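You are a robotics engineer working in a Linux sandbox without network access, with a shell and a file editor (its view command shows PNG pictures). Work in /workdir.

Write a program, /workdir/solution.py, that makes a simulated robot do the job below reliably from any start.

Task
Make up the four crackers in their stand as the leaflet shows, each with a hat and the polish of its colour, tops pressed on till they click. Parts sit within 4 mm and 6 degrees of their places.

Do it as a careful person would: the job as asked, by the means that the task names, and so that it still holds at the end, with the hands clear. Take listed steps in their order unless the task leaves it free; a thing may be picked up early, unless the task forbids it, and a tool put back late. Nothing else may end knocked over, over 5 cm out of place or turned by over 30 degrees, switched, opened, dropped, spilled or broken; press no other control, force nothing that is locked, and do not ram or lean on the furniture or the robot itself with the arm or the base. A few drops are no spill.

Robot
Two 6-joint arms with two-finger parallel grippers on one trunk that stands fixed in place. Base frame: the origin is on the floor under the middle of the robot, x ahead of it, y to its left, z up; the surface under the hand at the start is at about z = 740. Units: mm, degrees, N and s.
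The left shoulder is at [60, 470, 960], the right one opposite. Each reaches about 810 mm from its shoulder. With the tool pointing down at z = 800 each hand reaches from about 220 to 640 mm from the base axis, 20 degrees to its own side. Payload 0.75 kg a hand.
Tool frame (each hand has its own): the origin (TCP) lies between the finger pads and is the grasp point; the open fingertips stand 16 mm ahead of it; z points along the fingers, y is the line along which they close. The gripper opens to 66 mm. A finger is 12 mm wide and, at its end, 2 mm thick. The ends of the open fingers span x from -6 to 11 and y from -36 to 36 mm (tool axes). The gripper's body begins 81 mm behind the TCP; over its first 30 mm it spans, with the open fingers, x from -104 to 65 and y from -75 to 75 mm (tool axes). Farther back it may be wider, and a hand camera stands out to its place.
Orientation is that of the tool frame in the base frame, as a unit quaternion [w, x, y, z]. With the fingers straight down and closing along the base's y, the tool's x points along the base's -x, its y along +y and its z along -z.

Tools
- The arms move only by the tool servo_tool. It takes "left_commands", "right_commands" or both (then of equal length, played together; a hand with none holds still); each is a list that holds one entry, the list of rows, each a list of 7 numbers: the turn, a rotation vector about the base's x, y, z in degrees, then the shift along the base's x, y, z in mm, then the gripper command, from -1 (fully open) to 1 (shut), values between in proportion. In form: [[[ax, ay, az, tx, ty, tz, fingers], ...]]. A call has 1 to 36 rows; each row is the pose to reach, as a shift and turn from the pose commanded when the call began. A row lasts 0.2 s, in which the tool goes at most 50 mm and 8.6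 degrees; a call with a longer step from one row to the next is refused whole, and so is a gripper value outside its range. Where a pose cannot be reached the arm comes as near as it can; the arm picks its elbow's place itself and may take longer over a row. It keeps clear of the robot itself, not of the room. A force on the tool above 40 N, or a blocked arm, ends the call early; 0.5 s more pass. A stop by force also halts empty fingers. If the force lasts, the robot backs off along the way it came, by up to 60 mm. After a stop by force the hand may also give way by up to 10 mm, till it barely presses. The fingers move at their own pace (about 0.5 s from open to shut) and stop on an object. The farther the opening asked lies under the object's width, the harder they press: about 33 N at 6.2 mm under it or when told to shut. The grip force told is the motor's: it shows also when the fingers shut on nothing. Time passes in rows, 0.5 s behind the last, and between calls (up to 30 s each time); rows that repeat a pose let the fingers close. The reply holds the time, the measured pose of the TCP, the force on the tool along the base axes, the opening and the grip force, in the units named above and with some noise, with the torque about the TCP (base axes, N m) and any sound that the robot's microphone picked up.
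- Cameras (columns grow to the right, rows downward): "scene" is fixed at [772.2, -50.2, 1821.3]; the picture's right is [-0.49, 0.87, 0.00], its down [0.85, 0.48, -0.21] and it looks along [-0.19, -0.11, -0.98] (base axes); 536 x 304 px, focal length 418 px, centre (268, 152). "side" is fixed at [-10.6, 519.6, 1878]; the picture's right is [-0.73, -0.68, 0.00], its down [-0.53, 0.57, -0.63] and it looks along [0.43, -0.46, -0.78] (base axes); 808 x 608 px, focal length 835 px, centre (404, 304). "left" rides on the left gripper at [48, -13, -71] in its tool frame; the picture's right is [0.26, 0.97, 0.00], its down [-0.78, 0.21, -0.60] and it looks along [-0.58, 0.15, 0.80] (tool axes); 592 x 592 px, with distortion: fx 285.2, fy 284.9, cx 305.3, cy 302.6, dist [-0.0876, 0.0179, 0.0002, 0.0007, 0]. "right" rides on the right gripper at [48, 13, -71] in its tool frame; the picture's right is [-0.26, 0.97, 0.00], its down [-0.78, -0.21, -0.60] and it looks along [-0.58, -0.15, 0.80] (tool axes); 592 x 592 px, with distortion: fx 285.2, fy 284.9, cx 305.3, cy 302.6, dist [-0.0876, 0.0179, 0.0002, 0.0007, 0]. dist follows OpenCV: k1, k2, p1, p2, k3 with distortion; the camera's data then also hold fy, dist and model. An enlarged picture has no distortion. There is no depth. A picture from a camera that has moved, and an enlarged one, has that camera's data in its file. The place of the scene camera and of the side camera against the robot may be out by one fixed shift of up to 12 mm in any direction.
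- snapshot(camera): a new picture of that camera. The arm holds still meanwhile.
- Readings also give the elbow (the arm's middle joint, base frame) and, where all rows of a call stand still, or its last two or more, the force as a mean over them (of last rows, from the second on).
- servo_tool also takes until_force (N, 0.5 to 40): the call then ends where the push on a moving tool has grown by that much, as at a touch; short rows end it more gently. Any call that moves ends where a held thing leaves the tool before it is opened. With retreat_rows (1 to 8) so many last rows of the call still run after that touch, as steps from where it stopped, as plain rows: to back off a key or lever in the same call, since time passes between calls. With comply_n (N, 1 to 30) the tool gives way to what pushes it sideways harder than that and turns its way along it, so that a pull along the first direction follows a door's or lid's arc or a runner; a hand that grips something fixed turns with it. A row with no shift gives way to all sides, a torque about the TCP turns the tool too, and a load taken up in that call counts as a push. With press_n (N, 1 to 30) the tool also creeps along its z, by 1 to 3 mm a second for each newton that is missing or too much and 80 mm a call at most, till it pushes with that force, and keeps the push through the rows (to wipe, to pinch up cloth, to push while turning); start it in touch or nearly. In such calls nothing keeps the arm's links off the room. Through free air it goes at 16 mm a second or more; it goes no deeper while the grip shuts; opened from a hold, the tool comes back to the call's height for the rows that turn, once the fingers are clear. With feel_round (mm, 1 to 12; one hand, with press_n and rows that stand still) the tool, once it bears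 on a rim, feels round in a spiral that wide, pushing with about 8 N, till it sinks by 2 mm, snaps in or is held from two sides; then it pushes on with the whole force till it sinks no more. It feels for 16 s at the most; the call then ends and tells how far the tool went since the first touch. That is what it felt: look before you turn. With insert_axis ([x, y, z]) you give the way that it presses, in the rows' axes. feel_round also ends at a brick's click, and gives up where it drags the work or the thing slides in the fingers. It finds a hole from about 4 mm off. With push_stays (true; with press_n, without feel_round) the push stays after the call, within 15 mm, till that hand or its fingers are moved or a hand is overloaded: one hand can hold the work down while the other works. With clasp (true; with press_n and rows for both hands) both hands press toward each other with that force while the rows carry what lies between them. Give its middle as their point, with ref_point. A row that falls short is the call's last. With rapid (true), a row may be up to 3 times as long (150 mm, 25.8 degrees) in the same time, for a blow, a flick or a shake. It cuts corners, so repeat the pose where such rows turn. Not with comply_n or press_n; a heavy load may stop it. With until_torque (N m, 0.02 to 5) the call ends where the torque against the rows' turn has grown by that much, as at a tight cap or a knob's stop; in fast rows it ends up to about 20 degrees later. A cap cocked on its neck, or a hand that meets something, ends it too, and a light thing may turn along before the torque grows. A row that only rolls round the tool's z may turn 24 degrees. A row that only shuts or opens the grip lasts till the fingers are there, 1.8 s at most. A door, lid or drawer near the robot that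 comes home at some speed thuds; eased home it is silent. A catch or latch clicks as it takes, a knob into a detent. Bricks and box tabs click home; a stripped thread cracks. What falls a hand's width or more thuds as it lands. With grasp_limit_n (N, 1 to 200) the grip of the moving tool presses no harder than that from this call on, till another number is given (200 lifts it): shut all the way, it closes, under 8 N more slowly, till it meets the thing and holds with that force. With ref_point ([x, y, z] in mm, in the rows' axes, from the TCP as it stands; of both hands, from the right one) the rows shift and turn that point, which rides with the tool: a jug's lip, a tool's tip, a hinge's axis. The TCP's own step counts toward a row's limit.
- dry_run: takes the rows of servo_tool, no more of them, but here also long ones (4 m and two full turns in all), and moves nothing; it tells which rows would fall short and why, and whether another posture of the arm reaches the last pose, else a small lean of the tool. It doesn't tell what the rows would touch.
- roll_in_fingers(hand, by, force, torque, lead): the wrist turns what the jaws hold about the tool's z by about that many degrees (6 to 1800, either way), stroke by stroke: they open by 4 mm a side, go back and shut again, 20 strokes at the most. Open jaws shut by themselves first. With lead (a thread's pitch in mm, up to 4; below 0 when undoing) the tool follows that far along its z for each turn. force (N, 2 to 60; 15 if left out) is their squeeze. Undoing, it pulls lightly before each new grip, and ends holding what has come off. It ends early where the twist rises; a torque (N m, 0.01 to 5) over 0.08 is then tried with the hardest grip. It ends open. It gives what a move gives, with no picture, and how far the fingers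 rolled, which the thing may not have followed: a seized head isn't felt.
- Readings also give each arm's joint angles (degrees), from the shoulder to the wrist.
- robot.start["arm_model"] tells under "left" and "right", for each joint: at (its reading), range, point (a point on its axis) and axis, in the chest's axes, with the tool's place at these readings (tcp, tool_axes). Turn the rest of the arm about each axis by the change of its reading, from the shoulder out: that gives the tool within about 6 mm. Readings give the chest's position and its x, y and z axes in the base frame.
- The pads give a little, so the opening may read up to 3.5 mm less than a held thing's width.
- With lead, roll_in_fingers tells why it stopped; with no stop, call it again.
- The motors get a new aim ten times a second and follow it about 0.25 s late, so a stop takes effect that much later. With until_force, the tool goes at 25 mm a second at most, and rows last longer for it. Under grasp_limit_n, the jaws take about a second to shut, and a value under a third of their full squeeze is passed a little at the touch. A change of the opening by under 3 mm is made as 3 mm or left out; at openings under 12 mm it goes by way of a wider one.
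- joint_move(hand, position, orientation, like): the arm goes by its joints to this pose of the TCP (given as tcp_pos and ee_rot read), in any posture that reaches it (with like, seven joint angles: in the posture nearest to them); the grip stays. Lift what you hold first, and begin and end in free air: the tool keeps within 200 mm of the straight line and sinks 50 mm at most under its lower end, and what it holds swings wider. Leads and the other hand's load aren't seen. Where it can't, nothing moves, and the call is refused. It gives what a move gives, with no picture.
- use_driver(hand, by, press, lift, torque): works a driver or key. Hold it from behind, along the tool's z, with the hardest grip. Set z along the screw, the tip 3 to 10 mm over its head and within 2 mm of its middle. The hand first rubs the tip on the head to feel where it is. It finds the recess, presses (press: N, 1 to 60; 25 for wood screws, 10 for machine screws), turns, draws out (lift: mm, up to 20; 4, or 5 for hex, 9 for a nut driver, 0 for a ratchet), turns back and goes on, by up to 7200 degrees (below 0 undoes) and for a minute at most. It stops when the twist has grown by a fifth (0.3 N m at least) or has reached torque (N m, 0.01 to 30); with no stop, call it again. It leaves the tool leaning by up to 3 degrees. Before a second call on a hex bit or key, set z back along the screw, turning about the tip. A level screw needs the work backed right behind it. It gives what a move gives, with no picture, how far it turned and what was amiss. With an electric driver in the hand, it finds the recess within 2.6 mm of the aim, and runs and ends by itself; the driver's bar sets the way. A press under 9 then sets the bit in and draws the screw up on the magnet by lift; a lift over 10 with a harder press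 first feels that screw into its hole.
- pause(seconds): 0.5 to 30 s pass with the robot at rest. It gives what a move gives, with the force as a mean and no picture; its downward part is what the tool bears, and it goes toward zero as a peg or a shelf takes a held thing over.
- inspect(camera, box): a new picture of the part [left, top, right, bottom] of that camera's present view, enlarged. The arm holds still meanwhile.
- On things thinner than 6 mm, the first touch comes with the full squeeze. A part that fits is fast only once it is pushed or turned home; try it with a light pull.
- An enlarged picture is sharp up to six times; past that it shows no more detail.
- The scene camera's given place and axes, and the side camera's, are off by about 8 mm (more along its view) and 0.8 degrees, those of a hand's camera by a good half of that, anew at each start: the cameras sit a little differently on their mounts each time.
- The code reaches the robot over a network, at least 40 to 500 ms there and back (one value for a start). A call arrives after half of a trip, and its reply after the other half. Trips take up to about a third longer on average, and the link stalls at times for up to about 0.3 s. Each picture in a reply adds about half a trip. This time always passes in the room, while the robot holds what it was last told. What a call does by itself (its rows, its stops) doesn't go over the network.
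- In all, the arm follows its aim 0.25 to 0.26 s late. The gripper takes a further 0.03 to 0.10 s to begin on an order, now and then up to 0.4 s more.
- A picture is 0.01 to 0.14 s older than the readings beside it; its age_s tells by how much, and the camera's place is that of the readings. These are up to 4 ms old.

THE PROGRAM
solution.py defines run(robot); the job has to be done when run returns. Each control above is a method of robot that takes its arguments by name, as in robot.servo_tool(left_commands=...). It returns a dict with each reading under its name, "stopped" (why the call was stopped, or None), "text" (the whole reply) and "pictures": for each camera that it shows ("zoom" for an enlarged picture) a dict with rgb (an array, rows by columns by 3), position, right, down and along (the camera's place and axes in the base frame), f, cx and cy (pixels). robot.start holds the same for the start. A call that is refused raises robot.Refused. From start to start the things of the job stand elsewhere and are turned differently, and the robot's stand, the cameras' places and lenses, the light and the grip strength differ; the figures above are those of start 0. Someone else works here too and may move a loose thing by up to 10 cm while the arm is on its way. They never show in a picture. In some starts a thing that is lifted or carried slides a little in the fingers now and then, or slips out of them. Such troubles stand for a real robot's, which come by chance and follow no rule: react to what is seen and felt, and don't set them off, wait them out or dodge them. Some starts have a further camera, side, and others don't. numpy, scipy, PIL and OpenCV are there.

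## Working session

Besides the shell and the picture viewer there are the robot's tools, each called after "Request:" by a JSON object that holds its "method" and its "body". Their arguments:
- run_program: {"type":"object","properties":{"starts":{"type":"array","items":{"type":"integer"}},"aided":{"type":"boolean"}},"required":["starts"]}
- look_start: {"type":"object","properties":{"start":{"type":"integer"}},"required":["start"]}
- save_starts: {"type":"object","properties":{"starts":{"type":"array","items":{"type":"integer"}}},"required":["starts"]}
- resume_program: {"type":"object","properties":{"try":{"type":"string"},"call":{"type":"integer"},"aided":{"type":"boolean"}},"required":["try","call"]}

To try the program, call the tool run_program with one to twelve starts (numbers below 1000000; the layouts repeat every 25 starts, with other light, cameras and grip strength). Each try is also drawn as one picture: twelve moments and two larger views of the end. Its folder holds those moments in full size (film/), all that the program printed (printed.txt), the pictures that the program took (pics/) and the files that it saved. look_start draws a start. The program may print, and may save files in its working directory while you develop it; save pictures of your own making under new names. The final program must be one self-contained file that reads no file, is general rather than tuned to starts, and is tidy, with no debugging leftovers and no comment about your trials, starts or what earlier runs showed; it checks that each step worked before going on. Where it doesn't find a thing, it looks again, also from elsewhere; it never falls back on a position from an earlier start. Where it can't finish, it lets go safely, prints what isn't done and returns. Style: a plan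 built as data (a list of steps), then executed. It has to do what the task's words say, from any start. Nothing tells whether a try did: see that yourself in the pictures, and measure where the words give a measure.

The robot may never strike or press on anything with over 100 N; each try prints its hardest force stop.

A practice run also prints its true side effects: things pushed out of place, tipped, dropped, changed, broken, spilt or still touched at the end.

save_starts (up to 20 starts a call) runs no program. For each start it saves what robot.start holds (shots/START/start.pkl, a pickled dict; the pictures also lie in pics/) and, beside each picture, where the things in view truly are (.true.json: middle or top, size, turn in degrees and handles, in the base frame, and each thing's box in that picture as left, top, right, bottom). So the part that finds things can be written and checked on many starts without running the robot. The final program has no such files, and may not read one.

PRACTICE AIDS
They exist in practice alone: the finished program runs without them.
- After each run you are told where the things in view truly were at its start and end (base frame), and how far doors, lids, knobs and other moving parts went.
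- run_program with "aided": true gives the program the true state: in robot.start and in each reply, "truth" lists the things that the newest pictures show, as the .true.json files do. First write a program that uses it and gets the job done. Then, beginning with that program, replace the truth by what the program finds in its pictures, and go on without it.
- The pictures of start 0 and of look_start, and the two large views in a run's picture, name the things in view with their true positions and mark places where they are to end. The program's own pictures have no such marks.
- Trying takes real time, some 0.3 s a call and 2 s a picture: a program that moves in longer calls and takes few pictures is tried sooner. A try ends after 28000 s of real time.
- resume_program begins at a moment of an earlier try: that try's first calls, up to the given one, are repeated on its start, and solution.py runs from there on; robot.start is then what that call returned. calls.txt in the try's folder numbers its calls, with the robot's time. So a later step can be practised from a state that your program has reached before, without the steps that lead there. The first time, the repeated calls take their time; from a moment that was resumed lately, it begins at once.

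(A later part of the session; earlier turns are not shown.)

```bash
cd /workdir && wc -l src/*.py dev/*.py && cat dev/build.sh
```

```text
    88 src/a_math.py
   194 src/b_shapes.py
   258 src/c_vision.py
    98 src/c_z_find.py
   194 src/d_arm.py
   153 src/e_world.py
   204 src/f_plan.py
   180 src/g_job.py
    68 dev/base0.py
     8 dev/cols.py
     7 dev/ctl1.py
    56 dev/dims.py
    51 dev/dims2.py
    11 dev/find1.py
    15 dev/find2.py
    49 dev/fing.py
    17 dev/hy.py
    25 dev/kin1.py
    33 dev/kin2.py
    19 dev/lay.py
    17 dev/leaf.py
    35 dev/lib.py
    13 dev/m.py
    14 dev/mont.py
    18 dev/plan1.py
    11 dev/plot.py
     8 dev/ramp2.py
    12 dev/sag.py
    11 dev/survey.py
    70 dev/vis0.py
    38 dev/x_ctl.py
    82 dev/x_dbg.py
    23 dev/x_hys.py
    22 dev/x_ramp.py
    17 dev/x_t1.py
  2119 total
#!/bin/bash
# dev/build.sh [extra files]: src/*.py (+ extras) -> solution.py
cd /workdir; cat src/*.py "$@" > solution.py; python -m py_compile solution.py
```

```bash
cd /workdir && cat src/a_math.py src/b_shapes.py src/d_arm.py
```

```text
import itertools
from dataclasses import dataclass, replace
from functools import cached_property

import cv2
import numpy as np
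from scipy.spatial import ConvexHull
from scipy.spatial.transform import Rotation

# ------------------------------------------------------------------------------------ geometry

X, Y, Z = np.eye(3)


def unit(v):
    return v / np.maximum(np.linalg.norm(v, axis=-1, keepdims=True), 1e-9)


def length(v):
    return np.linalg.norm(v, axis=-1)


def turn(vector):
    """The rotation matrix of a rotation vector in degrees."""
    return cv2.Rodrigues(np.radians(np.asarray(vector, float)))[0]


def turn_of(matrix):
    """The rotation vector, in degrees, of a rotation matrix."""
    return Rotation.from_matrix(matrix).as_rotvec(degrees=True)


def about(axis, degrees):
    """The rotation matrices of any array of angles about one axis."""
    angle, cross = np.radians(degrees)[..., None, None], np.cross(np.eye(3), axis)
    return np.eye(3) + np.sin(angle) * cross + (1 - np.cos(angle)) * (cross @ cross)


def angle_between(a, b):
    return np.degrees(np.arctan2(length(np.cross(a, b)), np.sum(a * b, -1)))


def swing(a, b):
    """The shortest rotation that takes direction a to direction b."""
    return turn(unit(np.cross(a, b) + 1e-8 * X) * angle_between(a, b))


def heading(degrees):
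    return about(Z, degrees) @ X


def bearing(v):
    return np.degrees(np.arctan2(v[..., 1], v[..., 0]))


class Pose:
    """A rigid motion, or an array of them: rotation matrix R and position p."""

    def __init__(self, R=None, p=(0, 0, 0)):
        self.R = np.eye(3) if R is None else np.asarray(R, float)
        self.p = np.zeros(self.R.shape[:-1]) + p

    def __matmul__(self, other):
        return Pose(self.R @ other.R, (self.R @ other.p[..., None])[..., 0] + self.p)

    def __getitem__(self, index):
        return Pose(self.R[index], self.p[index])

    def __call__(self, points):
        return np.asarray(points, float) @ self.R.swapaxes(-1, -2) + (self.p[..., None, :] if self.p.ndim > 1 else self.p)

    @property
    def inv(self):
        return Pose(self.R.swapaxes(-1, -2)) @ Pose(p=-self.p)

    @property
    def axis(self):
        return self.R[..., 2]

    def shifted(self, by):
        return Pose(self.R, self.p + by)

    def nudged(self, twist):
        """Shifted by twist[:3] and turned about its own origin by twist[3:]."""
        return Pose(turn(twist[3:]) @ self.R, self.p + twist[:3])

    def twist_to(self, other):
        return np.r_[other.p - self.p, turn_of(other.R @ self.R.T)]


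# -------------------------------------------------------------------------------------- shapes

NOTHING, RED, GREEN, GOLD, BLUE, PINK, CREAM, BLACK, WOOD, OWN = range(10)
COLOURS = {RED: "red", GREEN: "green", GOLD: "gold", BLUE: "blue"}
PARTS = ("base", "hat", "polish", "top")
TABLE = 740.0


class Lathe:
    """A solid of revolution. Each (radius, height, material) begins a stretch of its profile."""

    def __init__(self, profile, at=(0, 0, 0)):
        self.at = np.array(at, float)
        self.r, self.h, materials = np.array(profile, float).T
        self.materials = materials[:-1].astype(int)
        r, low, high = self.r.max(), self.h.min(), self.h.max()
        self.corners = self.at + list(itertools.product((-r, r), (-r, r), (low, high)))

    def trace(self, eye, rays):
        """How far each ray goes till it meets the solid, and the material there."""
        (ox, oy, oz), (dx, dy, dz) = eye - self.at, rays.T[:, :, None]
        r0, r1, h0, h1 = self.r[:-1], self.r[1:], self.h[:-1], self.h[1:]
        flat = h0 == h1
        with np.errstate(all="ignore"):
            slope = (r1 - r0) / (h1 - h0)
            r_eye = r0 + slope * (oz - h0)
            a = dx * dx + dy * dy - (slope * dz) ** 2
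            b = ox * dx + oy * dy - r_eye * slope * dz
            root = np.sqrt(b * b - a * (ox * ox + oy * oy - r_eye**2))
            t = np.where(flat, (h0 - oz) / dz, np.stack([(-b - root) / a, (-b + root) / a]))
            along = np.where(flat, (np.hypot(ox + t * dx, oy + t * dy) - r0) / (r1 - r0),
                             (oz + t * dz - h0) / (h1 - h0))
            t = np.where((t > 0) & (along >= 0) & (along <= 1), t, np.inf).min(0)
        return t.min(1), self.materials[t.argmin(1)]

    def edges(self, eye, step):
        """Points and tangents of the rims, and of the contour as seen from the eye."""
        ox, oy, oz = eye - self.at
        points, tangents = [], []
        for r, h in sorted(set(zip(self.r, self.h))):
            if r > 0:
                f = np.linspace(0, 2 * np.pi, max(10, int(2 * np.pi * r / step)), endpoint=False)
                points.append(np.c_[r * np.cos(f), r * np.sin(f), h + 0 * f])
                tangents.append(np.c_[-np.sin(f), np.cos(f), 0 * f])
        for r0, r1, h0, h1 in zip(self.r, self.r[1:], self.h, self.h[1:]):
            if h1 - h0 < 3:
                continue
            cosine = (r0 + (r1 - r0) * (oz - h0) / (h1 - h0)) / max(np.hypot(ox, oy), 1e-6)
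            for side in (-1, 1) if abs(cosine) < 1 else ():
                out = heading(np.degrees(np.arctan2(oy, ox) + side * np.arccos(cosine)))
                line = along_line(r0 * out + h0 * Z, r1 * out + h1 * Z, step)
                points.append(line[0])
                tangents.append(line[1])
        return np.vstack(points) + self.at, np.vstack(tangents)


class Hull:
    """A convex solid of one material; lines are the pairs of corners that show as edges."""

    def __init__(self, corners, material, lines=()):
        self.corners, self.material, self.lines = np.array(corners, float), material, lines
        self.planes = np.unique(ConvexHull(self.corners).equations.round(6), axis=0)

    def trace(self, eye, rays):
        toward = rays @ self.planes[:, :3].T
        with np.errstate(all="ignore"):
            t = -(self.planes[:, :3] @ eye + self.planes[:, 3]) / toward
        enter = np.where(toward < 0, t, -np.inf).max(1)
        leave = np.where(toward > 0, t, np.inf).min(1)
        return np.where((enter > 0) & (enter < leave), enter, np.inf), np.full(len(rays), self.material)

    def edges(self, eye, step):
        lines = [along_line(self.corners[i], self.corners[j], step) for i, j in self.lines]
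        return [np.vstack([np.empty((0, 3))] + [line[k] for line in lines]) for k in (0, 1)]


def along_line(a, b, step):
    n = max(2, int(length(b - a) / step))
    return a + np.outer((np.arange(n) + 0.5) / n, b - a), np.tile(unit(b - a), (n, 1))


def slab(low, high, material):
    """A box whose upper face shows its edges."""
    return Hull(list(itertools.product(*zip(low, high))), material, ((1, 3), (3, 7), (7, 5), (5, 1)))


class Shape:
    def __init__(self, *solids):
        self.solids = solids
        corners = np.vstack([solid.corners for solid in solids])
        self.low, self.high = corners.min(0), corners.max(0)
        self.middle, self.reach = (self.low + self.high) / 2, length(self.high - self.low) / 2


SOCKETS = {colour: np.array([80.0 * i - 120, 7.2, 8.0]) for i, colour in enumerate(COLOURS)}
RING = [(32, 0, WOOD), (32, 26, WOOD), (26.7, 26, WOOD), (24.8, 24, WOOD), (24.8, 0, WOOD)]
SHAPES = {
    "base": Shape(Lathe([(0, 0, OWN), (24, 0, OWN), (24, 31.7, OWN), (11.3, 45, CREAM), (11.3, 52, OWN),
                         (24, 63.3, OWN), (24, 88.7, OWN), (20.8, 88.7, CREAM), (20.8, 102, CREAM),
                         (18.3, 102, CREAM), (18.3, 88.3, OWN), (18.3, 66, OWN), (0, 66, OWN)])),
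    "top": Shape(Lathe([(0, 52, OWN), (22.4, 52, OWN), (22.4, 0, OWN), (24, 0, OWN), (24, 55, OWN),
                        (11.3, 66.8, CREAM), (11.3, 73.2, OWN), (24, 86, OWN), (24, 118, OWN),
                        (22.8, 118, OWN), (22.8, 88, OWN), (0, 88, OWN)])),
    "hat": Shape(Lathe([(11.8, 0, PINK), (16, 0, PINK), (16, 21.5, GOLD), (16, 26.5, PINK), (16, 48, PINK),
                        (13, 48, PINK), (11.8, 46.8, PINK), (11.8, 0, PINK)])),
    "polish": Shape(Lathe([(0, 0, OWN), (11, 0, OWN), (11, 32, OWN), (7, 35.5, BLACK), (7, 66, BLACK),
                           (0, 66, BLACK)])),
    "stand": Shape(slab((-165, -47.5, 0), (165, 47.5, 8), WOOD),
                   *[Lathe(RING, at) for at in SOCKETS.values()],
                   *[slab((at[0] - 25, -45.5, 8), (at[0] + 25, -29.5, 8.2), colour)
                     for colour, at in SOCKETS.items()]),
    "leaflet": Shape(Hull([(x, y, z) for x, z in ((0, 0), (148, 257), (148, 0)) for y in (-212, 212)], CREAM,
                          ((0, 1), (1, 3), (3, 2), (2, 0)))),
}


@dataclass(eq=False)
class Thing:
    """Something with a shape and a pose. A part's origin is the middle of its lower end."""

    kind: str
    colour: int
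    pose: Pose
    shape: Shape = None

    def __post_init__(self):
        self.shape = self.shape or SHAPES[self.kind]

    def __str__(self):
        return f"{COLOURS.get(self.colour, 'the')} {self.kind}"

    @property
    def middle(self):
        return self.pose(self.shape.middle)

    @property
    def height(self):
        return self.shape.high[2]

    @property
    def radius(self):
        return self.shape.high[0]

    @property
    def lying(self):
        return abs(self.pose.axis[2]) < 0.5

    def at(self, pose):
        return replace(self, pose=pose)

    def nudge(self, twist):
        self.pose = self.pose.nudged(twist)


def trace(things, eye, rays):
    """How far each ray goes till it meets one of the things, and the material there."""
    far, seen = np.full(len(rays), np.inf), np.full(len(rays), NOTHING)
    for thing in things:
        local_eye, local_rays = thing.pose.inv(eye), rays @ thing.pose.R
        for solid in thing.shape.solids:
            low, high = solid.corners.min(0), solid.corners.max(0)
            offset = (low + high) / 2 - local_eye
            near = np.flatnonzero(offset @ offset - (local_rays @ offset) ** 2 < (high - low) @ (high - low) / 4)
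            if len(near):
                t, material = solid.trace(local_eye, local_rays[near])
                first = t < far[near]
                far[near[first]] = t[first]
                seen[near[first]] = np.where(material == OWN, thing.colour, material)[first]
    return far, seen


def distance(thing, points):
    """How far points lie outside a thing, a part counting as a solid cylinder."""
    local = thing.pose.inv(points)
    if thing.kind == "leaflet":
        planes = thing.shape.solids[0].planes
        return (local @ planes[:, :3].T + planes[:, 3]).max(-1)
    beyond = np.abs(local - thing.shape.middle) - (thing.shape.high - thing.shape.middle)
    if thing.kind in PARTS:
        beyond = np.stack([np.hypot(local[..., 0], local[..., 1]) - thing.radius, beyond[..., 2]], -1)
    return length(np.maximum(beyond, 0)) + np.minimum(beyond.max(-1), 0)


# The corners of a finger in the tool's frame, with y counted from half the opening.
FINGER = np.array([(-2, 0.07, 16), (10, 0.17, 16), (7.74, 2.49, 16), (-21.63, 5.39, -40), (18.55, 24.09, -36),
                   (-28, 7, -58), (26, 7, -58), (22, 31, -53), (-20, 31, -53)])
FINGER_EDGES = ((0, 1), (0, 3), (2, 4))


def fingers(tool, opening):
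    return Thing("fingers", BLACK, tool, Shape(*[Hull((FINGER + opening / 2 * Y) * [1, side, 1], BLACK)
                                                 for side in (1, -1)]))


# ---------------------------------------------------------------------------------------- arms

UPPER_ARM, CRANK, FOREARM, HAND = np.hypot(300, 59.55), np.degrees(np.arctan2(59.55, 300)), 300.0, 199.7
FLANGE = np.array([[0, 0, 1.0], [0, 1, 0], [-1, 0, 0]])
# The joint angles kept to: short of the end stops, of the stretched elbow and of the straight wrist.
LOWEST, HIGHEST = np.array([-150, -85, 27, -160, 14, -165.0]), np.array([150, 67, 158, 160, 118, 165.0])
SAG = np.array([0, 0.155, 0.056, 0.33, 0.155, 0])  # degrees that a joint gives way, for each unit of the hand's lever
PLAY = np.array([0.15, 0.58, 0.5, 0.26, 0.3, 0.18])  # degrees that a command must lead to overcome friction,
PLAY_BY_SAG = np.array([0, 0.46, 0, 0, 0, 0])  # and how that grows with the load
STIFFNESS = np.array([43, 265, 227, 10, 37, 10.0])  # N m per radian
WIDE_OPEN = 66.0


class Trouble(Exception):
    """A step did not go as it should."""


def links(angles):
    """The elbow, the wrist, the tool's pose and the joints' axes, seen from the shoulder."""
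    q = np.moveaxis(np.asarray(angles, float), -1, 0)
    waist = about(Z, q[0])
    forearm = waist @ about(Y, q[1] + q[2] - 90)
    rolled = forearm @ about(X, q[3])
    bent = rolled @ about(Y, q[4])
    elbow = (waist @ about(Y, q[1] + CRANK))[..., 2] * UPPER_ARM
    wrist = elbow + forearm[..., 0] * FOREARM
    axes = np.stack([waist[..., 2], waist[..., 1], waist[..., 1], rolled[..., 0], bent[..., 1], bent[..., 0]], -2)
    return elbow, wrist, Pose(bent @ about(X, q[5]) @ FLANGE, wrist + bent[..., 0] * HAND), axes


def joint_angles(tool):
    """The joint angles for tool poses seen from the shoulder; NaN where they are out of reach."""
    wrist = tool.p - tool.axis * HAND
    far, waist = length(wrist), bearing(wrist)
    with np.errstate(invalid="ignore"):
        rise = np.arcsin(wrist[..., 2] / far) + np.arccos((UPPER_ARM**2 + far**2 - FOREARM**2) / (2 * UPPER_ARM * far))
        elbow = np.degrees(np.arccos((far**2 - UPPER_ARM**2 - FOREARM**2) / (2 * UPPER_ARM * FOREARM))) + CRANK
    shoulder = 90 - np.degrees(rise) - CRANK
    m = about(Y, 90 - shoulder - elbow) @ about(Z, -waist) @ tool.R @ FLANGE.T
    hand = np.arctan2(m[..., 1, 0], -m[..., 2, 0]), np.arccos(m[..., 0, 0].clip(-1, 1)), np.arctan2(m[..., 0, 1], m[..., 0, 2])
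    return np.stack([waist, shoulder, elbow, *np.degrees(hand)], -1)


def levers(angles, point=(0, 0, 0)):
    """How far a point of the tool moves, in millimetres, for a degree of each joint."""
    elbow, wrist, tool, axes = links(angles)
    return np.radians(np.cross(axes, tool(point) - [0 * elbow, 0 * elbow, elbow, wrist, wrist, wrist]))


def within_limits(angles):
    return ((angles >= LOWEST) & (angles <= HIGHEST)).all(-1)


def hand_pose(position, azimuth, tilt):
    """The tool pointing down, then tilted toward the azimuth."""
    return Pose(about(Z, azimuth) @ about(Y, 180 - tilt), position)


class Arm:
    """One arm: what it reads, what it is told, and how far both lie from the truth."""

    # The spread of its hidden errors: of the joints' zeros, of its stand's pose and of the tool's pose.
    SPREAD = np.array([2, 1, 1.5, 3, 2, 1.5] + [4, 4, 3, 0.5, 0.5, 0.3] + [1, 1, 1.5, 0.3, 0.3, 0.3])

    # What these errors leave unexplained between one posture and another, put down to the tool's pose.
    WOBBLE = np.array([0.0] * 12 + [0.6, 0.6, 0.6, 0.15, 0.15, 0.15])

    def __init__(self, robot, name, side):
        self.robot, self.name, self.side = robot, name, side
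        self.shoulder, self.mirror = np.array([60, 470 * side, 960.0]), np.array([-side, 1, 1, -side, 1, -side])
        self.errors, self.more_sag, self.more_play = np.zeros(18), np.zeros(6), np.zeros(6)
        self.held, self.grasp, self.grip = None, None, WIDE_OPEN
        self.parked = np.array([50.0 * side, -45, 120, 0, 65, 0])
        self.read(robot.start)
        self.aim, self.looked_from = self.command(self.angles), self.angles
        view = View.of(robot.start["pictures"][name])
        self.told_mount = self.reading.inv @ view.pose
        self.mount, self.mount_quality = fit_mount(view, self.told_mount, self.opening)

    def read(self, reply):
        w, x, y, z = reply[f"{self.name}_ee_rot"]
        self.angles = np.delete(reply[f"{self.name}_joint angles"], 2) * self.mirror
        self.note(Pose(Rotation.from_quat([x, y, z, w]).as_matrix(), reply[f"{self.name}_tcp_pos"]), 0.03)
        self.opening = reply[f"{self.name}_opening"]
        self.force = np.array(reply.get(f"{self.name}_mean force", reply[f"{self.name}_force"]))

    def note(self, reading, doubt=0.3):
        """Refines the joint angles, known to so many degrees, by a reading of the tool's pose."""
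        _, _, tool, axes = links(self.angles)
        slopes = np.c_[levers(self.angles), axes]
        weighted = slopes / np.array([0.1, 0.1, 0.1, 0.05, 0.05, 0.05]) ** 2
        self.reading = reading
        self.angles = self.angles + np.linalg.solve(weighted @ slopes.T + np.eye(6) / doubt**2,
                                                    weighted @ tool.shifted(self.shoulder).twist_to(reading))

    def frames(self, errors=None):
        errors = self.errors if errors is None else errors
        return errors[:6], Pose(p=self.shoulder).nudged(errors[6:12]), Pose().nudged(errors[12:])

    def pose_at(self, angles, errors=None):
        """Where the tool truly is when the joints read so."""
        zeros, stand, tool = self.frames(errors)
        return stand @ links(angles + zeros)[2] @ tool

    def angles_for(self, pose):
        zeros, stand, tool = self.frames()
        return joint_angles(stand.inv @ pose @ tool.inv) - zeros

    @property
    def pose(self):
        return self.pose_at(self.angles)

    def camera(self, errors=None):
        return self.pose_at(self.angles, errors) @ self.mount

    def nudge(self, change):
        self.errors = self.errors + change

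    def riders(self):
        """The fingers and what they hold, where they are now."""
        return [fingers(self.pose, self.opening)] + ([self.held.at(self.pose @ self.grasp)] if self.held else [])

    def command(self, angles, way=0):
        """What the joints must be told to end at these angles, coming each its way (-1 or 1), or to rest there (0)."""
        sag = -SAG * levers(angles, -80 * Z)[:, 2]
        return angles - sag - self.more_sag + way * (PLAY + PLAY_BY_SAG * np.abs(sag) + self.more_play)

    def heed(self, reply, aim):
        self.read(reply)
        self.aim = self.angles if reply["stopped"] else aim
        if reply["stopped"]:
            raise Trouble(f"the {self.name} arm was stopped: {reply['stopped']}")
        return reply

    def send(self, aims, **options):
        """Commands these joint angles, one row each."""
        for first in range(0, len(aims), 36):
            origin, batch = links(self.aim)[2], aims[first:first + 36]
            twists = [origin.twist_to(links(aim)[2]) for aim in batch]
            rows = [[*map(float, twist[3:]), *map(float, twist[:3]), 1 - 2 * self.grip / WIDE_OPEN] for twist in twists]
            reply = self.heed(self.robot.servo_tool(**{f"{self.name}_commands": [rows]}, **options), batch[-1])
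        return reply

    def step(self, change):
        """Turns some joints a little and lets the others rest. This ends more exactly than rows do."""
        aim = self.command(self.angles + change, np.sign(change))
        tool = links(aim)[2].shifted(self.shoulder)
        self.heed(self.robot.joint_move(hand=self.name, position=tool.p.tolist(),
                                        orientation=np.roll(Rotation.from_matrix(tool.R).as_quat(), 1).tolist(),
                                        like=np.insert(aim * self.mirror, 2, 0).tolist()), aim)

    def follow(self, path, pace=40.0):
        """Moves the joints along a path, taking up their play wherever they start or turn back."""
        aims = [self.aim]
        for start, goal in zip([self.angles, *path], path):
            way = np.sign(goal - start) * (np.abs(goal - start) > 0.05)
            if np.abs(aims[-1] - self.command(start, way)).max() > 0.25:
                aims += between(aims[-1], self.command(start, way), 45)
            aims += between(aims[-1], self.command(goal, way), pace)
        self.send(aims[1:] + aims[-1:])
        if pace > 30:
            miss = np.clip(self.angles - goal, -0.4, 0.4) * (np.abs(goal - start) > 3)
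            self.more_sag, self.more_play = self.more_sag + 0.08 * miss, self.more_play - 0.08 * way * miss

    def move(self, pose, pace=12.0):
        """Moves the tool along a straight line."""
        start, twist = self.pose, self.pose.twist_to(pose)
        shares = np.linspace(0, 1, int(length(twist[:3]) / 25) + 2)[1:]
        path = [self.angles_for(start.nudged(share * twist)) for share in shares]
        if not (np.abs(np.diff([self.angles, *path], axis=0)) < 60).all():
            raise Trouble(f"the {self.name} arm cannot go straight to where it should")
        self.follow(path, pace)

    def set_grip(self, opening, force=200):
        self.grip = opening
        self.send([self.aim] * 2, grasp_limit_n=force)

    def bear(self, pose, force):
        """Pushes with this force against what holds the tool at this pose."""
        angles = self.angles_for(pose)
        give = np.degrees(np.degrees(levers(angles) @ force) / 1000 / STIFFNESS)
        aim = self.command(angles, np.clip(give / PLAY, -1, 1)) + give
        return self.send(between(self.aim, aim, 8) + [aim] * 2)


def between(start, goal, pace):
    """Even steps from one set of joint angles to another, short enough for a row."""
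    probe = links(np.linspace(start, goal, 9))[2]
    turns = np.linalg.norm(turn_of(probe.R[1:] @ probe.R[:-1].swapaxes(1, 2)), axis=1)
    count = max(8 * length(np.diff(probe.p, axis=0)).max() / pace, 8 * turns.max() / min(7.5, pace / 3),
                np.abs(goal - start).max() / 9)
    return list(np.linspace(start, goal, int(count) + 2)[1:])
```

```bash
cd /workdir && cat src/c_vision.py src/c_z_find.py
```

```text
# -------------------------------------------------------------------------------------- vision

# How each material looks: (from, to, softness) of hue in degrees, of saturation and of brightness.
ANY = (-999, 999, 1)
LOOKS = {RED: ((-12, 10, 6), (0.5, 2, 0.3), (0.1, 2, 0.08)), GREEN: ((105, 175, 20), (0.2, 2, 0.35), (0.07, 2, 0.08)),
         GOLD: ((36, 56, 6), (0.45, 2, 0.2), (0.15, 2, 0.08)), BLUE: ((200, 255, 20), (0.2, 2, 0.35), (0.1, 2, 0.08)),
         PINK: ((-48, -12, 6), (0.25, 0.72, 0.12), (0.12, 2, 0.08)), CREAM: (ANY, (-1, 0.27, 0.12), (0.4, 2, 0.12)),
         BLACK: (ANY, (-1, 0.38, 0.12), (-1, 0.29, 0.14)), WOOD: ((30, 42, 6), (0.42, 0.75, 0.12), (0.2, 2, 0.08))}


class View:
    """A picture with its lens, and the camera's pose as the robot tells it."""

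    def __init__(self, image, pose, focal, centre, distortion):
        self.image, self.pose, self.focal, self.centre, self.distortion = image, pose, focal, centre, distortion
        self.size = np.array(image.shape[1::-1])

    @classmethod
    def of(cls, picture):
        u, _, v = np.linalg.svd(np.array([picture["right"], picture["down"], picture["along"]], float).T)
        return cls(np.asarray(picture["rgb"], np.float32), Pose(u @ v, picture["position"]),
                   np.array([picture["f"], picture.get("fy", picture["f"])]),
                   np.array([picture["cx"], picture["cy"]]) - 0.5, np.array(picture.get("dist", [0] * 5), float))

    @cached_property
    def halved(self):
        return View(cv2.pyrDown(self.image), self.pose, self.focal / 2, self.centre / 2, self.distortion)

    @cached_property
    def likeness(self):
        """For each pixel and material, how much it looks like that material (0 to 1)."""
        hue, saturation, brightness = cv2.split(cv2.cvtColor(cv2.blur(self.image, (2, 2)) / 255, cv2.COLOR_RGB2HSV))
        values = np.where(hue > 280, hue - 360, hue), saturation, brightness
        maps = np.zeros((OWN, *hue.shape), np.float32)
        for material, ranges in LOOKS.items():
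            fits = [np.minimum(v - low, high - v) / soft for v, (low, high, soft) in zip(values, ranges)]
            maps[material] = np.clip(0.5 + np.minimum.reduce(fits), 0, 1)
        return maps

    @cached_property
    def slopes(self):
        """The direction of each pixel's edge as a doubled angle, fading where there is no edge."""
        gx, gy = (cv2.Sobel(self.image, cv2.CV_32F, *d) / 8 for d in ((1, 0), (0, 1)))
        xx, xy, yy = (cv2.GaussianBlur((a * b).sum(2), (0, 0), 0.7) for a, b in ((gx, gx), (gx, gy), (gy, gy)))
        return np.stack([xx - yy, 2 * xy]) / (xx + yy + 40)

    def project(self, camera, points):
        """The pixels of points, seen by the camera at this pose."""
        local = camera.inv(points)
        x, y = np.moveaxis(np.clip(local[..., :2] / np.maximum(local[..., 2:], 1.0), -1.6, 1.6), -1, 0)
        k1, k2, p1, p2, k3 = self.distortion
        r2 = x * x + y * y
        radial = 1 + r2 * (k1 + r2 * (k2 + r2 * k3))
        return np.stack([x * radial + 2 * p1 * x * y + p2 * (r2 + 2 * x * x),
                         y * radial + 2 * p2 * x * y + p1 * (r2 + 2 * y * y)], -1) * self.focal + self.centre

    def rays(self, camera, pixels):
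        flat = ((np.asarray(pixels, float) - self.centre) / self.focal).reshape(-1, 1, 2)
        flat = cv2.undistortPoints(flat, np.eye(3), self.distortion).reshape(-1, 2)
        return unit(np.c_[flat, np.ones(len(flat))]) @ camera.R.T

    def holds(self, pixels, margin=0):
        return ((pixels >= margin) & (pixels <= self.size - 1 - margin)).all(-1)

    def lookup(self, maps, layers, pixels):
        u, v = np.moveaxis(np.clip(np.rint(pixels), 0, self.size - 1).astype(int), -1, 0)
        return maps[layers, v, u]

    def grain(self, camera, thing):
        """Millimetres to a pixel at the thing."""
        return max(camera.inv(thing.middle)[2], 0.5 * length(thing.middle - camera.p), 40) / self.focal[0]


class Outline:
    """The edges of a thing that a view ought to show, with the materials on their two sides."""

    def __init__(self, view, camera, thing, others=(), spacing=3.0):
        eye = thing.pose.inv(camera.p)
        edges = [solid.edges(eye, spacing * view.grain(camera, thing)) for solid in thing.shape.solids]
        points, tangents = (np.vstack([edge[k] for edge in edges]) for k in (0, 1))
        inside = view.holds(view.project(camera, thing.pose(points)), 3)
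        points, tangents = points[inside], tangents[inside]
        sight = thing.pose(points) - camera.p
        distance = np.linalg.norm(sight, axis=1)
        across = unit(np.cross(sight, tangents @ thing.pose.R.T))
        gap = across * (1.3 * distance / view.focal[0])[:, None]
        far, seen = trace([thing, *others], camera.p, unit(np.vstack([sight, sight - gap, sight + gap])))
        shows = far[:len(points)] > distance - 0.7
        self.sides = seen.reshape(3, -1)[1:, shows]
        self.points, self.tangents, self.across = points[shows], tangents[shows], across[shows]

    def __len__(self):
        return len(self.points)

    def drawn(self, view, camera, pose):
        """Pixels and unit normals of the edges with the thing at this pose."""
        pixels = view.project(camera, pose(self.points))
        along = unit(view.project(camera, pose(self.points + 0.1 * self.tangents)) - pixels)
        normals = np.c_[along[:, 1], -along[:, 0]]
        side = view.project(camera, pose(self.points) + 0.1 * self.across) - pixels
        return pixels, normals * np.sign((normals * side).sum(1))[:, None]

    def agreement(self, view, pixels, normals):
        """How well the colours beside these pixels (edges by candidates) suit the edges, 0 to 1."""
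        a, b = self.sides[:, :, None]
        before, behind = pixels - 1.6 * normals[:, None], pixels + 1.6 * normals[:, None]
        like = [[view.lookup(view.likeness, material, at) for at in (before, behind)] for material in (a, b)]
        first = np.where(a == NOTHING, 1 - like[1][0], like[0][0])
        second = np.where(b == NOTHING, 1 - like[0][1], like[1][1])
        dark = np.maximum(view.lookup(view.likeness, BLACK, before), view.lookup(view.likeness, BLACK, behind))
        return (0.2 + 0.8 * first) * (0.2 + 0.8 * second) * np.where((a == BLACK) | (b == BLACK), 1, 1 - 0.8 * dark)

    def measure(self, view, pixels, normals, reach):
        """For each edge, how far along its normal the picture has it, and how surely (0 to 1)."""
        steps = np.arange(-np.ceil(reach) - 2, np.ceil(reach) + 3)
        line = pixels[:, None] + normals[:, None] * steps[:, None]
        along = np.c_[-normals[:, 1], normals[:, 0]][:, None]
        colours = sum(cv2.remap(view.image, (line + k * along).astype(np.float32), None, cv2.INTER_LINEAR,
                                borderMode=cv2.BORDER_REPLICATE) for k in (-1, 0, 1)) / 3
        jump = np.linalg.norm(colours[:, 2:] - colours[:, :-2], axis=2)
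        before, here, behind = jump[:, :-2], jump[:, 1:-1], jump[:, 2:]
        offset = steps[2:-2] + np.clip(0.5 * (behind - before) / np.maximum(2 * here - before - behind, 1e-3), -1, 1)
        sure = ((here >= before) & (here >= behind)) * np.clip((here - 4) / 16, 0, 1)
        sure *= self.agreement(view, line[:, 2:-2], normals)
        best = np.arange(len(pixels)), (sure * np.exp(-1.5 * (offset / reach) ** 2)).argmax(1)
        return offset[best], sure[best]

    def scores(self, view, pixels, normals, shifts):
        """For each shift in the picture, the summed likeness of what lies there to the edges."""
        at = pixels[:, None] + shifts
        nx, ny = normals.T[:, :, None]
        edge = view.lookup(view.slopes, 0, at) * (nx * nx - ny * ny) + view.lookup(view.slopes, 1, at) * 2 * nx * ny
        return ((0.25 + 0.75 * np.maximum(edge, 0)) * self.agreement(view, at, normals) * view.holds(at)).sum(0)


def coarsened(view, camera, thing, grain):
    """The view, halved till a pixel is about so many millimetres at the thing."""
    while view.grain(camera, thing) < grain / 1.4:
        view = view.halved
    return view


def search(view, camera, things, others, reach, grain):
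    """The turn of the sight, within reach (mm at the things), that best suits the things, and its score."""
    view = coarsened(view, camera, things[0], grain)
    radius = int(reach / view.grain(camera, things[0])) + 1
    shifts = np.stack(np.meshgrid(*[np.arange(-radius, radius + 1.0)] * 2), -1).reshape(-1, 2)
    shifts = shifts[length(shifts) <= radius]
    total, drawn = np.zeros(len(shifts)), [np.empty((0, 2))]
    for thing in things:
        outline = Outline(view, camera, thing, [t for t in (*things, *others) if t is not thing])
        if len(outline):
            pixels, normals = outline.drawn(view, camera, thing.pose)
            total += outline.scores(view, pixels, normals, shifts)
            drawn.append(pixels)
    drawn = np.vstack(drawn)
    if len(drawn) < 8:
        return np.eye(3), 0.0
    return swing(*view.rays(camera, [drawn.mean(0), drawn.mean(0) + shifts[total.argmax()]])), total.max() / len(drawn)


class Fit:
    """A camera and some things, moved from where they are believed till their edges lie on a picture's.

    The covariance has three shifts and three turns for the camera, then for each thing. For each
    thing, seen counts the edge points in view and quality is the share that the picture bears out.
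    Others and riders only hide things; the riders move with the camera.
    """

    def __init__(self, view, camera, things, covariance, others=(), grain=1.5, start=None, riders=()):
        self.camera, self.things = start or camera, [thing.at(thing.pose) for thing in things]
        prior, levels = np.linalg.inv(covariance), [view]
        while levels[-1].grain(camera, things[0]) < grain / 1.4:
            levels.append(levels[-1].halved)
        self.twists = np.r_[camera.twist_to(self.camera), np.zeros(6 * len(things))]
        for level, reaches in [(levels[-1], (5, 4))] + [(level, (3, 2.5, 2)) for level in levels[::-1]]:
            scene = [*self.things, *others, *[rider.at(self.camera @ camera.inv @ rider.pose) for rider in riders]]
            outlines = [Outline(level, self.camera, thing, [t for t in scene if t is not thing]) for thing in self.things]
            for reach in reaches:
                information, pull = self.evidence(level, outlines, reach)
                self.twists += np.linalg.solve(prior + information, pull - prior @ self.twists)
                self.camera = camera.nudged(self.twists[:6])
                for found, thing, twist in zip(self.things, things, self.twists[6:].reshape(-1, 6)):
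                    found.pose = thing.pose.nudged(twist)
        self.covariance = np.linalg.inv(prior + information)

    def evidence(self, view, outlines, reach):
        size = len(self.twists)
        information, pull = np.zeros((size, size)), np.zeros(size)
        self.seen, self.quality = np.array([len(outline) for outline in outlines]), np.zeros(len(outlines))
        for k in np.flatnonzero(self.seen):
            outline, pose = outlines[k], self.things[k].pose
            pixels, normals = outline.drawn(view, self.camera, pose)
            offset, sure = outline.measure(view, pixels, normals, reach)
            self.quality[k] = np.mean(np.minimum(2 * sure, 1) * (np.abs(offset) < 1.5))
            points = pose(outline.points)
            slope = ((view.project(self.camera, points[:, None] + 0.1 * np.eye(3)) - pixels[:, None])
                     * normals[:, None]).sum(2) / 0.1
            jacobian = np.c_[-slope, -np.radians(np.cross(points - self.camera.p, slope)),
                             slope, np.radians(np.cross(points - pose.p, slope))]
            weighted, rows = jacobian.T * sure / (2 + (4 * offset / reach) ** 2), np.r_[:6, 6 * k + 6:6 * k + 12]
            information[np.ix_(rows, rows)] += weighted @ jacobian
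            pull[rows] += weighted @ offset
        return information, pull

    @property
    def overall(self):
        return self.quality @ self.seen / max(self.seen.sum(), 1)


def fit_alone(view, camera, thing, spread, others=(), grain=1.5):
    """The fit of one thing to a picture whose camera is known."""
    return Fit(view, camera, [thing], np.diag(np.r_[np.full(6, 1e-3), spread] ** 2), others, grain)


def fit_mount(view, mount, opening):
    """The hand camera's true pose in the tool's frame, found from the edges of the empty fingers."""
    ends = [(FINGER[list(edge)] + opening / 2 * Y) * [1, side, 1] for side in (1, -1) for edge in FINGER_EDGES]
    points, tangents = map(np.vstack, zip(*[along_line(a + 0.1 * (b - a), b - 0.1 * (b - a), 1.4) for a, b in ends]))
    core = np.outer(np.sign(points[:, 1]), (opening / 2 + 9) * Y) - 20 * Z
    prior, camera, bright = np.array([3, 3, 3, 0.3, 0.3, 0.3]) ** -2.0, mount, view.image.max(2)
    for reach in (45, 35, 25, 18, 12, 8, 6, 4, 3, 3):
        pixels = view.project(camera, points)
        along = unit(view.project(camera, points + 0.1 * tangents) - pixels)
        normals = np.c_[along[:, 1], -along[:, 0]]
        normals *= np.sign(((pixels - view.project(camera, core)) * normals).sum(1))[:, None]
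        steps = np.arange(-reach - 3.0, reach + 4)
        line = (pixels[:, None] + normals[:, None] * steps[:, None]).astype(np.float32)
        profile = cv2.remap(bright, line, None, cv2.INTER_LINEAR, borderMode=cv2.BORDER_REPLICATE)
        rise = profile[:, 2:] - profile[:, :-2]
        before, here, behind = rise[:, 1:-3], rise[:, 2:-2], rise[:, 3:-1]
        offsets = steps[3:-3] + np.clip(0.5 * (behind - before) / np.maximum(2 * here - before - behind, 1e-3), -1, 1)
        sure = np.clip(here / 40, 0, 1) * (profile[:, :-6] < 75) * (here >= np.maximum(before, behind))
        sure *= np.exp(-(offsets / reach) ** 2) * view.holds(pixels, 4)[:, None]
        best = np.arange(len(points)), sure.argmax(1)
        offset = offsets[best]
        jacobian = np.stack([((view.project(camera.nudged(0.01 * e), points) - pixels) * normals).sum(1) / 0.01
                             for e in np.eye(6)], 1)
        weights = sure[best] / (1 + (offset / (0.35 * reach)) ** 2)
        weighted = jacobian.T * weights
        camera = camera.nudged(np.linalg.solve(weighted @ jacobian + np.diag(prior),
                                               weighted @ offset + prior * camera.twist_to(mount)))
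    return camera, float(np.mean((weights > 0.2) & (np.abs(offset) < 1)))


def stitched(tiles, low, high, grain):
    """Pictures from one place, joined into a view straight down on the table between two corners."""
    eye, size = tiles[0].pose.p, np.ceil((high - low)[::-1] / grain).astype(int)
    whole = View(np.zeros((*size[::-1], 3), np.float32), Pose(np.array([-Y, -X, -Z]).T, eye),
                 np.full(2, (eye[2] - TABLE) / grain), (high - eye[:2])[::-1] / grain, np.zeros(5))
    rays = whole.rays(whole.pose, np.stack(np.meshgrid(*map(np.arange, size)), -1)).reshape(*size[::-1], 3)
    for tile in tiles:
        pixels = tile.project(tile.pose, eye + 1000 * rays)
        inside = tile.holds(pixels)
        whole.image[inside] = cv2.remap(tile.image, pixels.astype(np.float32), None, cv2.INTER_CUBIC)[inside].clip(0, 255)
    return whole


# ------------------------------------------------------------------------------ finding things

# The stretch of table that the arms can reach.
NEAR_CORNER, FAR_CORNER = np.array([150.0, -860.0]), np.array([1020.0, 600.0])


def on_plane(eye, rays, height):
    return eye + rays * (height - eye[2]) / np.minimum(rays[..., 2:], -1e-3)


def in_reach(point):
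    return (point[:2] > NEAR_CORNER + 30).all() and (point[:2] < FAR_CORNER - 80).all()


def resting_ways(thing):
    """The ways in which a part can rest on the table, each with its middle over the origin."""
    turns = [np.eye(3)] + [swing(Z, heading(yaw)) for yaw in range(0, 180 if thing.kind == "hat" else 360, 15)]
    return [Pose(R, (TABLE + (thing.height / 2 if R[2, 2] ** 2 > 0.5 else thing.radius)) * Z - R @ thing.shape.middle)
            for R in turns]


def resting_spread(thing, loose):
    """How far the pose of something that rests on the table may be out, if it is loose by so many mm."""
    turning = 0.01 if thing.kind in PARTS and not thing.lying else 1.5 * loose * 40 / thing.shape.reach
    return np.array([loose, loose, 0.2, 0.1, 0.1, turning])


def spots(view, camera, material, known, size=5.0):
    """Rays to the patches of a material in a top view that none of the known things accounts for."""
    grain = (camera.p[2] - TABLE) / view.focal[0]
    amount = cv2.GaussianBlur(view.likeness[material], (0, 0), size / grain)
    peaks = (amount > 0.12) & (amount >= cv2.dilate(amount, np.ones((3, 3))))
    pixels, kept = np.argwhere(peaks)[np.argsort(-amount[peaks]), ::-1].astype(float), np.empty((0, 2))
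    if len(pixels):
        for pixel in pixels[np.isinf(trace(known, camera.p, view.rays(camera, pixels))[0])]:
            if len(kept) < 14 and (length(kept - pixel) > 4.5 * size / grain).all():
                kept = np.vstack([kept, pixel])
    return view.rays(camera, kept) if len(kept) else np.empty((0, 3))


def guesses(view, camera, thing, known):
    """Rough poses at which a top view may show the thing."""
    if thing.kind == "leaflet":
        return [Pose(about(Z, yaw), on_plane(camera.p, ray, TABLE + 130)).shifted(-about(Z, yaw) @ [75, 0, 130])
                for ray in spots(view, camera, CREAM, known, 70) for yaw in range(-24, 25, 8)]
    if thing.kind == "stand":
        tags = [(at * X + [0, -37.5, 8], point) for colour, at in SOCKETS.items()
                for point in on_plane(camera.p, spots(view, camera, colour, known), TABLE + 8)]
        return [Pose(about(Z, bearing(q - p)), p) @ Pose(p=-a) for (a, p), (b, q) in itertools.combinations(tags, 2)
                if b[0] > a[0] and abs(length(q - p) - length(b - a)) < 20]
    return [way.shifted(on_plane(camera.p, ray, way(thing.shape.middle)[2]) * [1, 1, 0])
            for ray in spots(view, camera, thing.colour, known) for way in resting_ways(thing)]


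def slid(view, camera, thing, others, reach):
    """The thing, slid over the table to where it best suits the view, and its score."""
    sight, score = search(view, camera, [thing], others, reach, min(thing.shape.reach / 16, 10))
    middle = on_plane(camera.p, sight @ (thing.middle - camera.p), thing.middle[2])
    return thing.at(thing.pose.shifted(middle - thing.middle)), score


def sightings(view, camera, thing, known):
    """The best few fits of a thing to a top view."""
    rough = [slid(view, camera, thing.at(pose), known, 0.6 * thing.shape.reach if thing.kind != "stand" else 20)
             for pose in guesses(view, camera, thing, known)]
    tried, fits = [], []
    for guess, _ in sorted(rough, key=lambda pair: -pair[1]):
        alike = [t for t in tried if length(t.middle - guess.middle) < 15 and length(turn_of(t.pose.R @ guess.pose.R.T)) < 25]
        if not alike and len(tried) < 7:
            tried.append(guess)
            fits.append(fit_alone(view, camera, guess, resting_spread(guess, 15), known, min(thing.shape.reach / 20, 8)))
    return fits


def overlap(a, b):
    """Whether two things would be in each other."""
    small, large = sorted((a, b), key=lambda thing: thing.shape.reach)
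    core = small.pose(np.linspace(0.15, 0.85, 5)[:, None] * (small.shape.high * Z - small.shape.middle * Z)
                      + small.shape.middle * [1, 1, 0.5])
    return distance(large, core).min() < 0.5 * min(small.radius, 24)


def find(view, camera, wanted, known):
    """Looks for the wanted things in a top view, the large ones first. Gives their poses by thing."""
    found, known = {}, list(known)
    for kinds in (["leaflet"], ["stand"], ["base", "top"], ["hat"], ["polish"]):
        sorts = {(thing.kind, thing.colour): thing for thing in wanted if thing.kind in kinds}
        fits = [fit for thing in sorts.values() for fit in sightings(view, camera, thing, known)]
        for fit in sorted(fits, key=lambda fit: -(fit.overall - 0.3) * fit.seen[0] ** 0.5):
            seen = fit.things[0]
            free = [t for t in wanted if (t.kind, t.colour) == (seen.kind, seen.colour) and t not in found]
            if (free and fit.overall > 0.45 and fit.seen[0] > 20 and in_reach(seen.middle)
                    and not any(overlap(seen, other) for other in known if other.kind in SHAPES)):
                found[free[0]] = seen.pose
                known.append(seen)
    return found
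```

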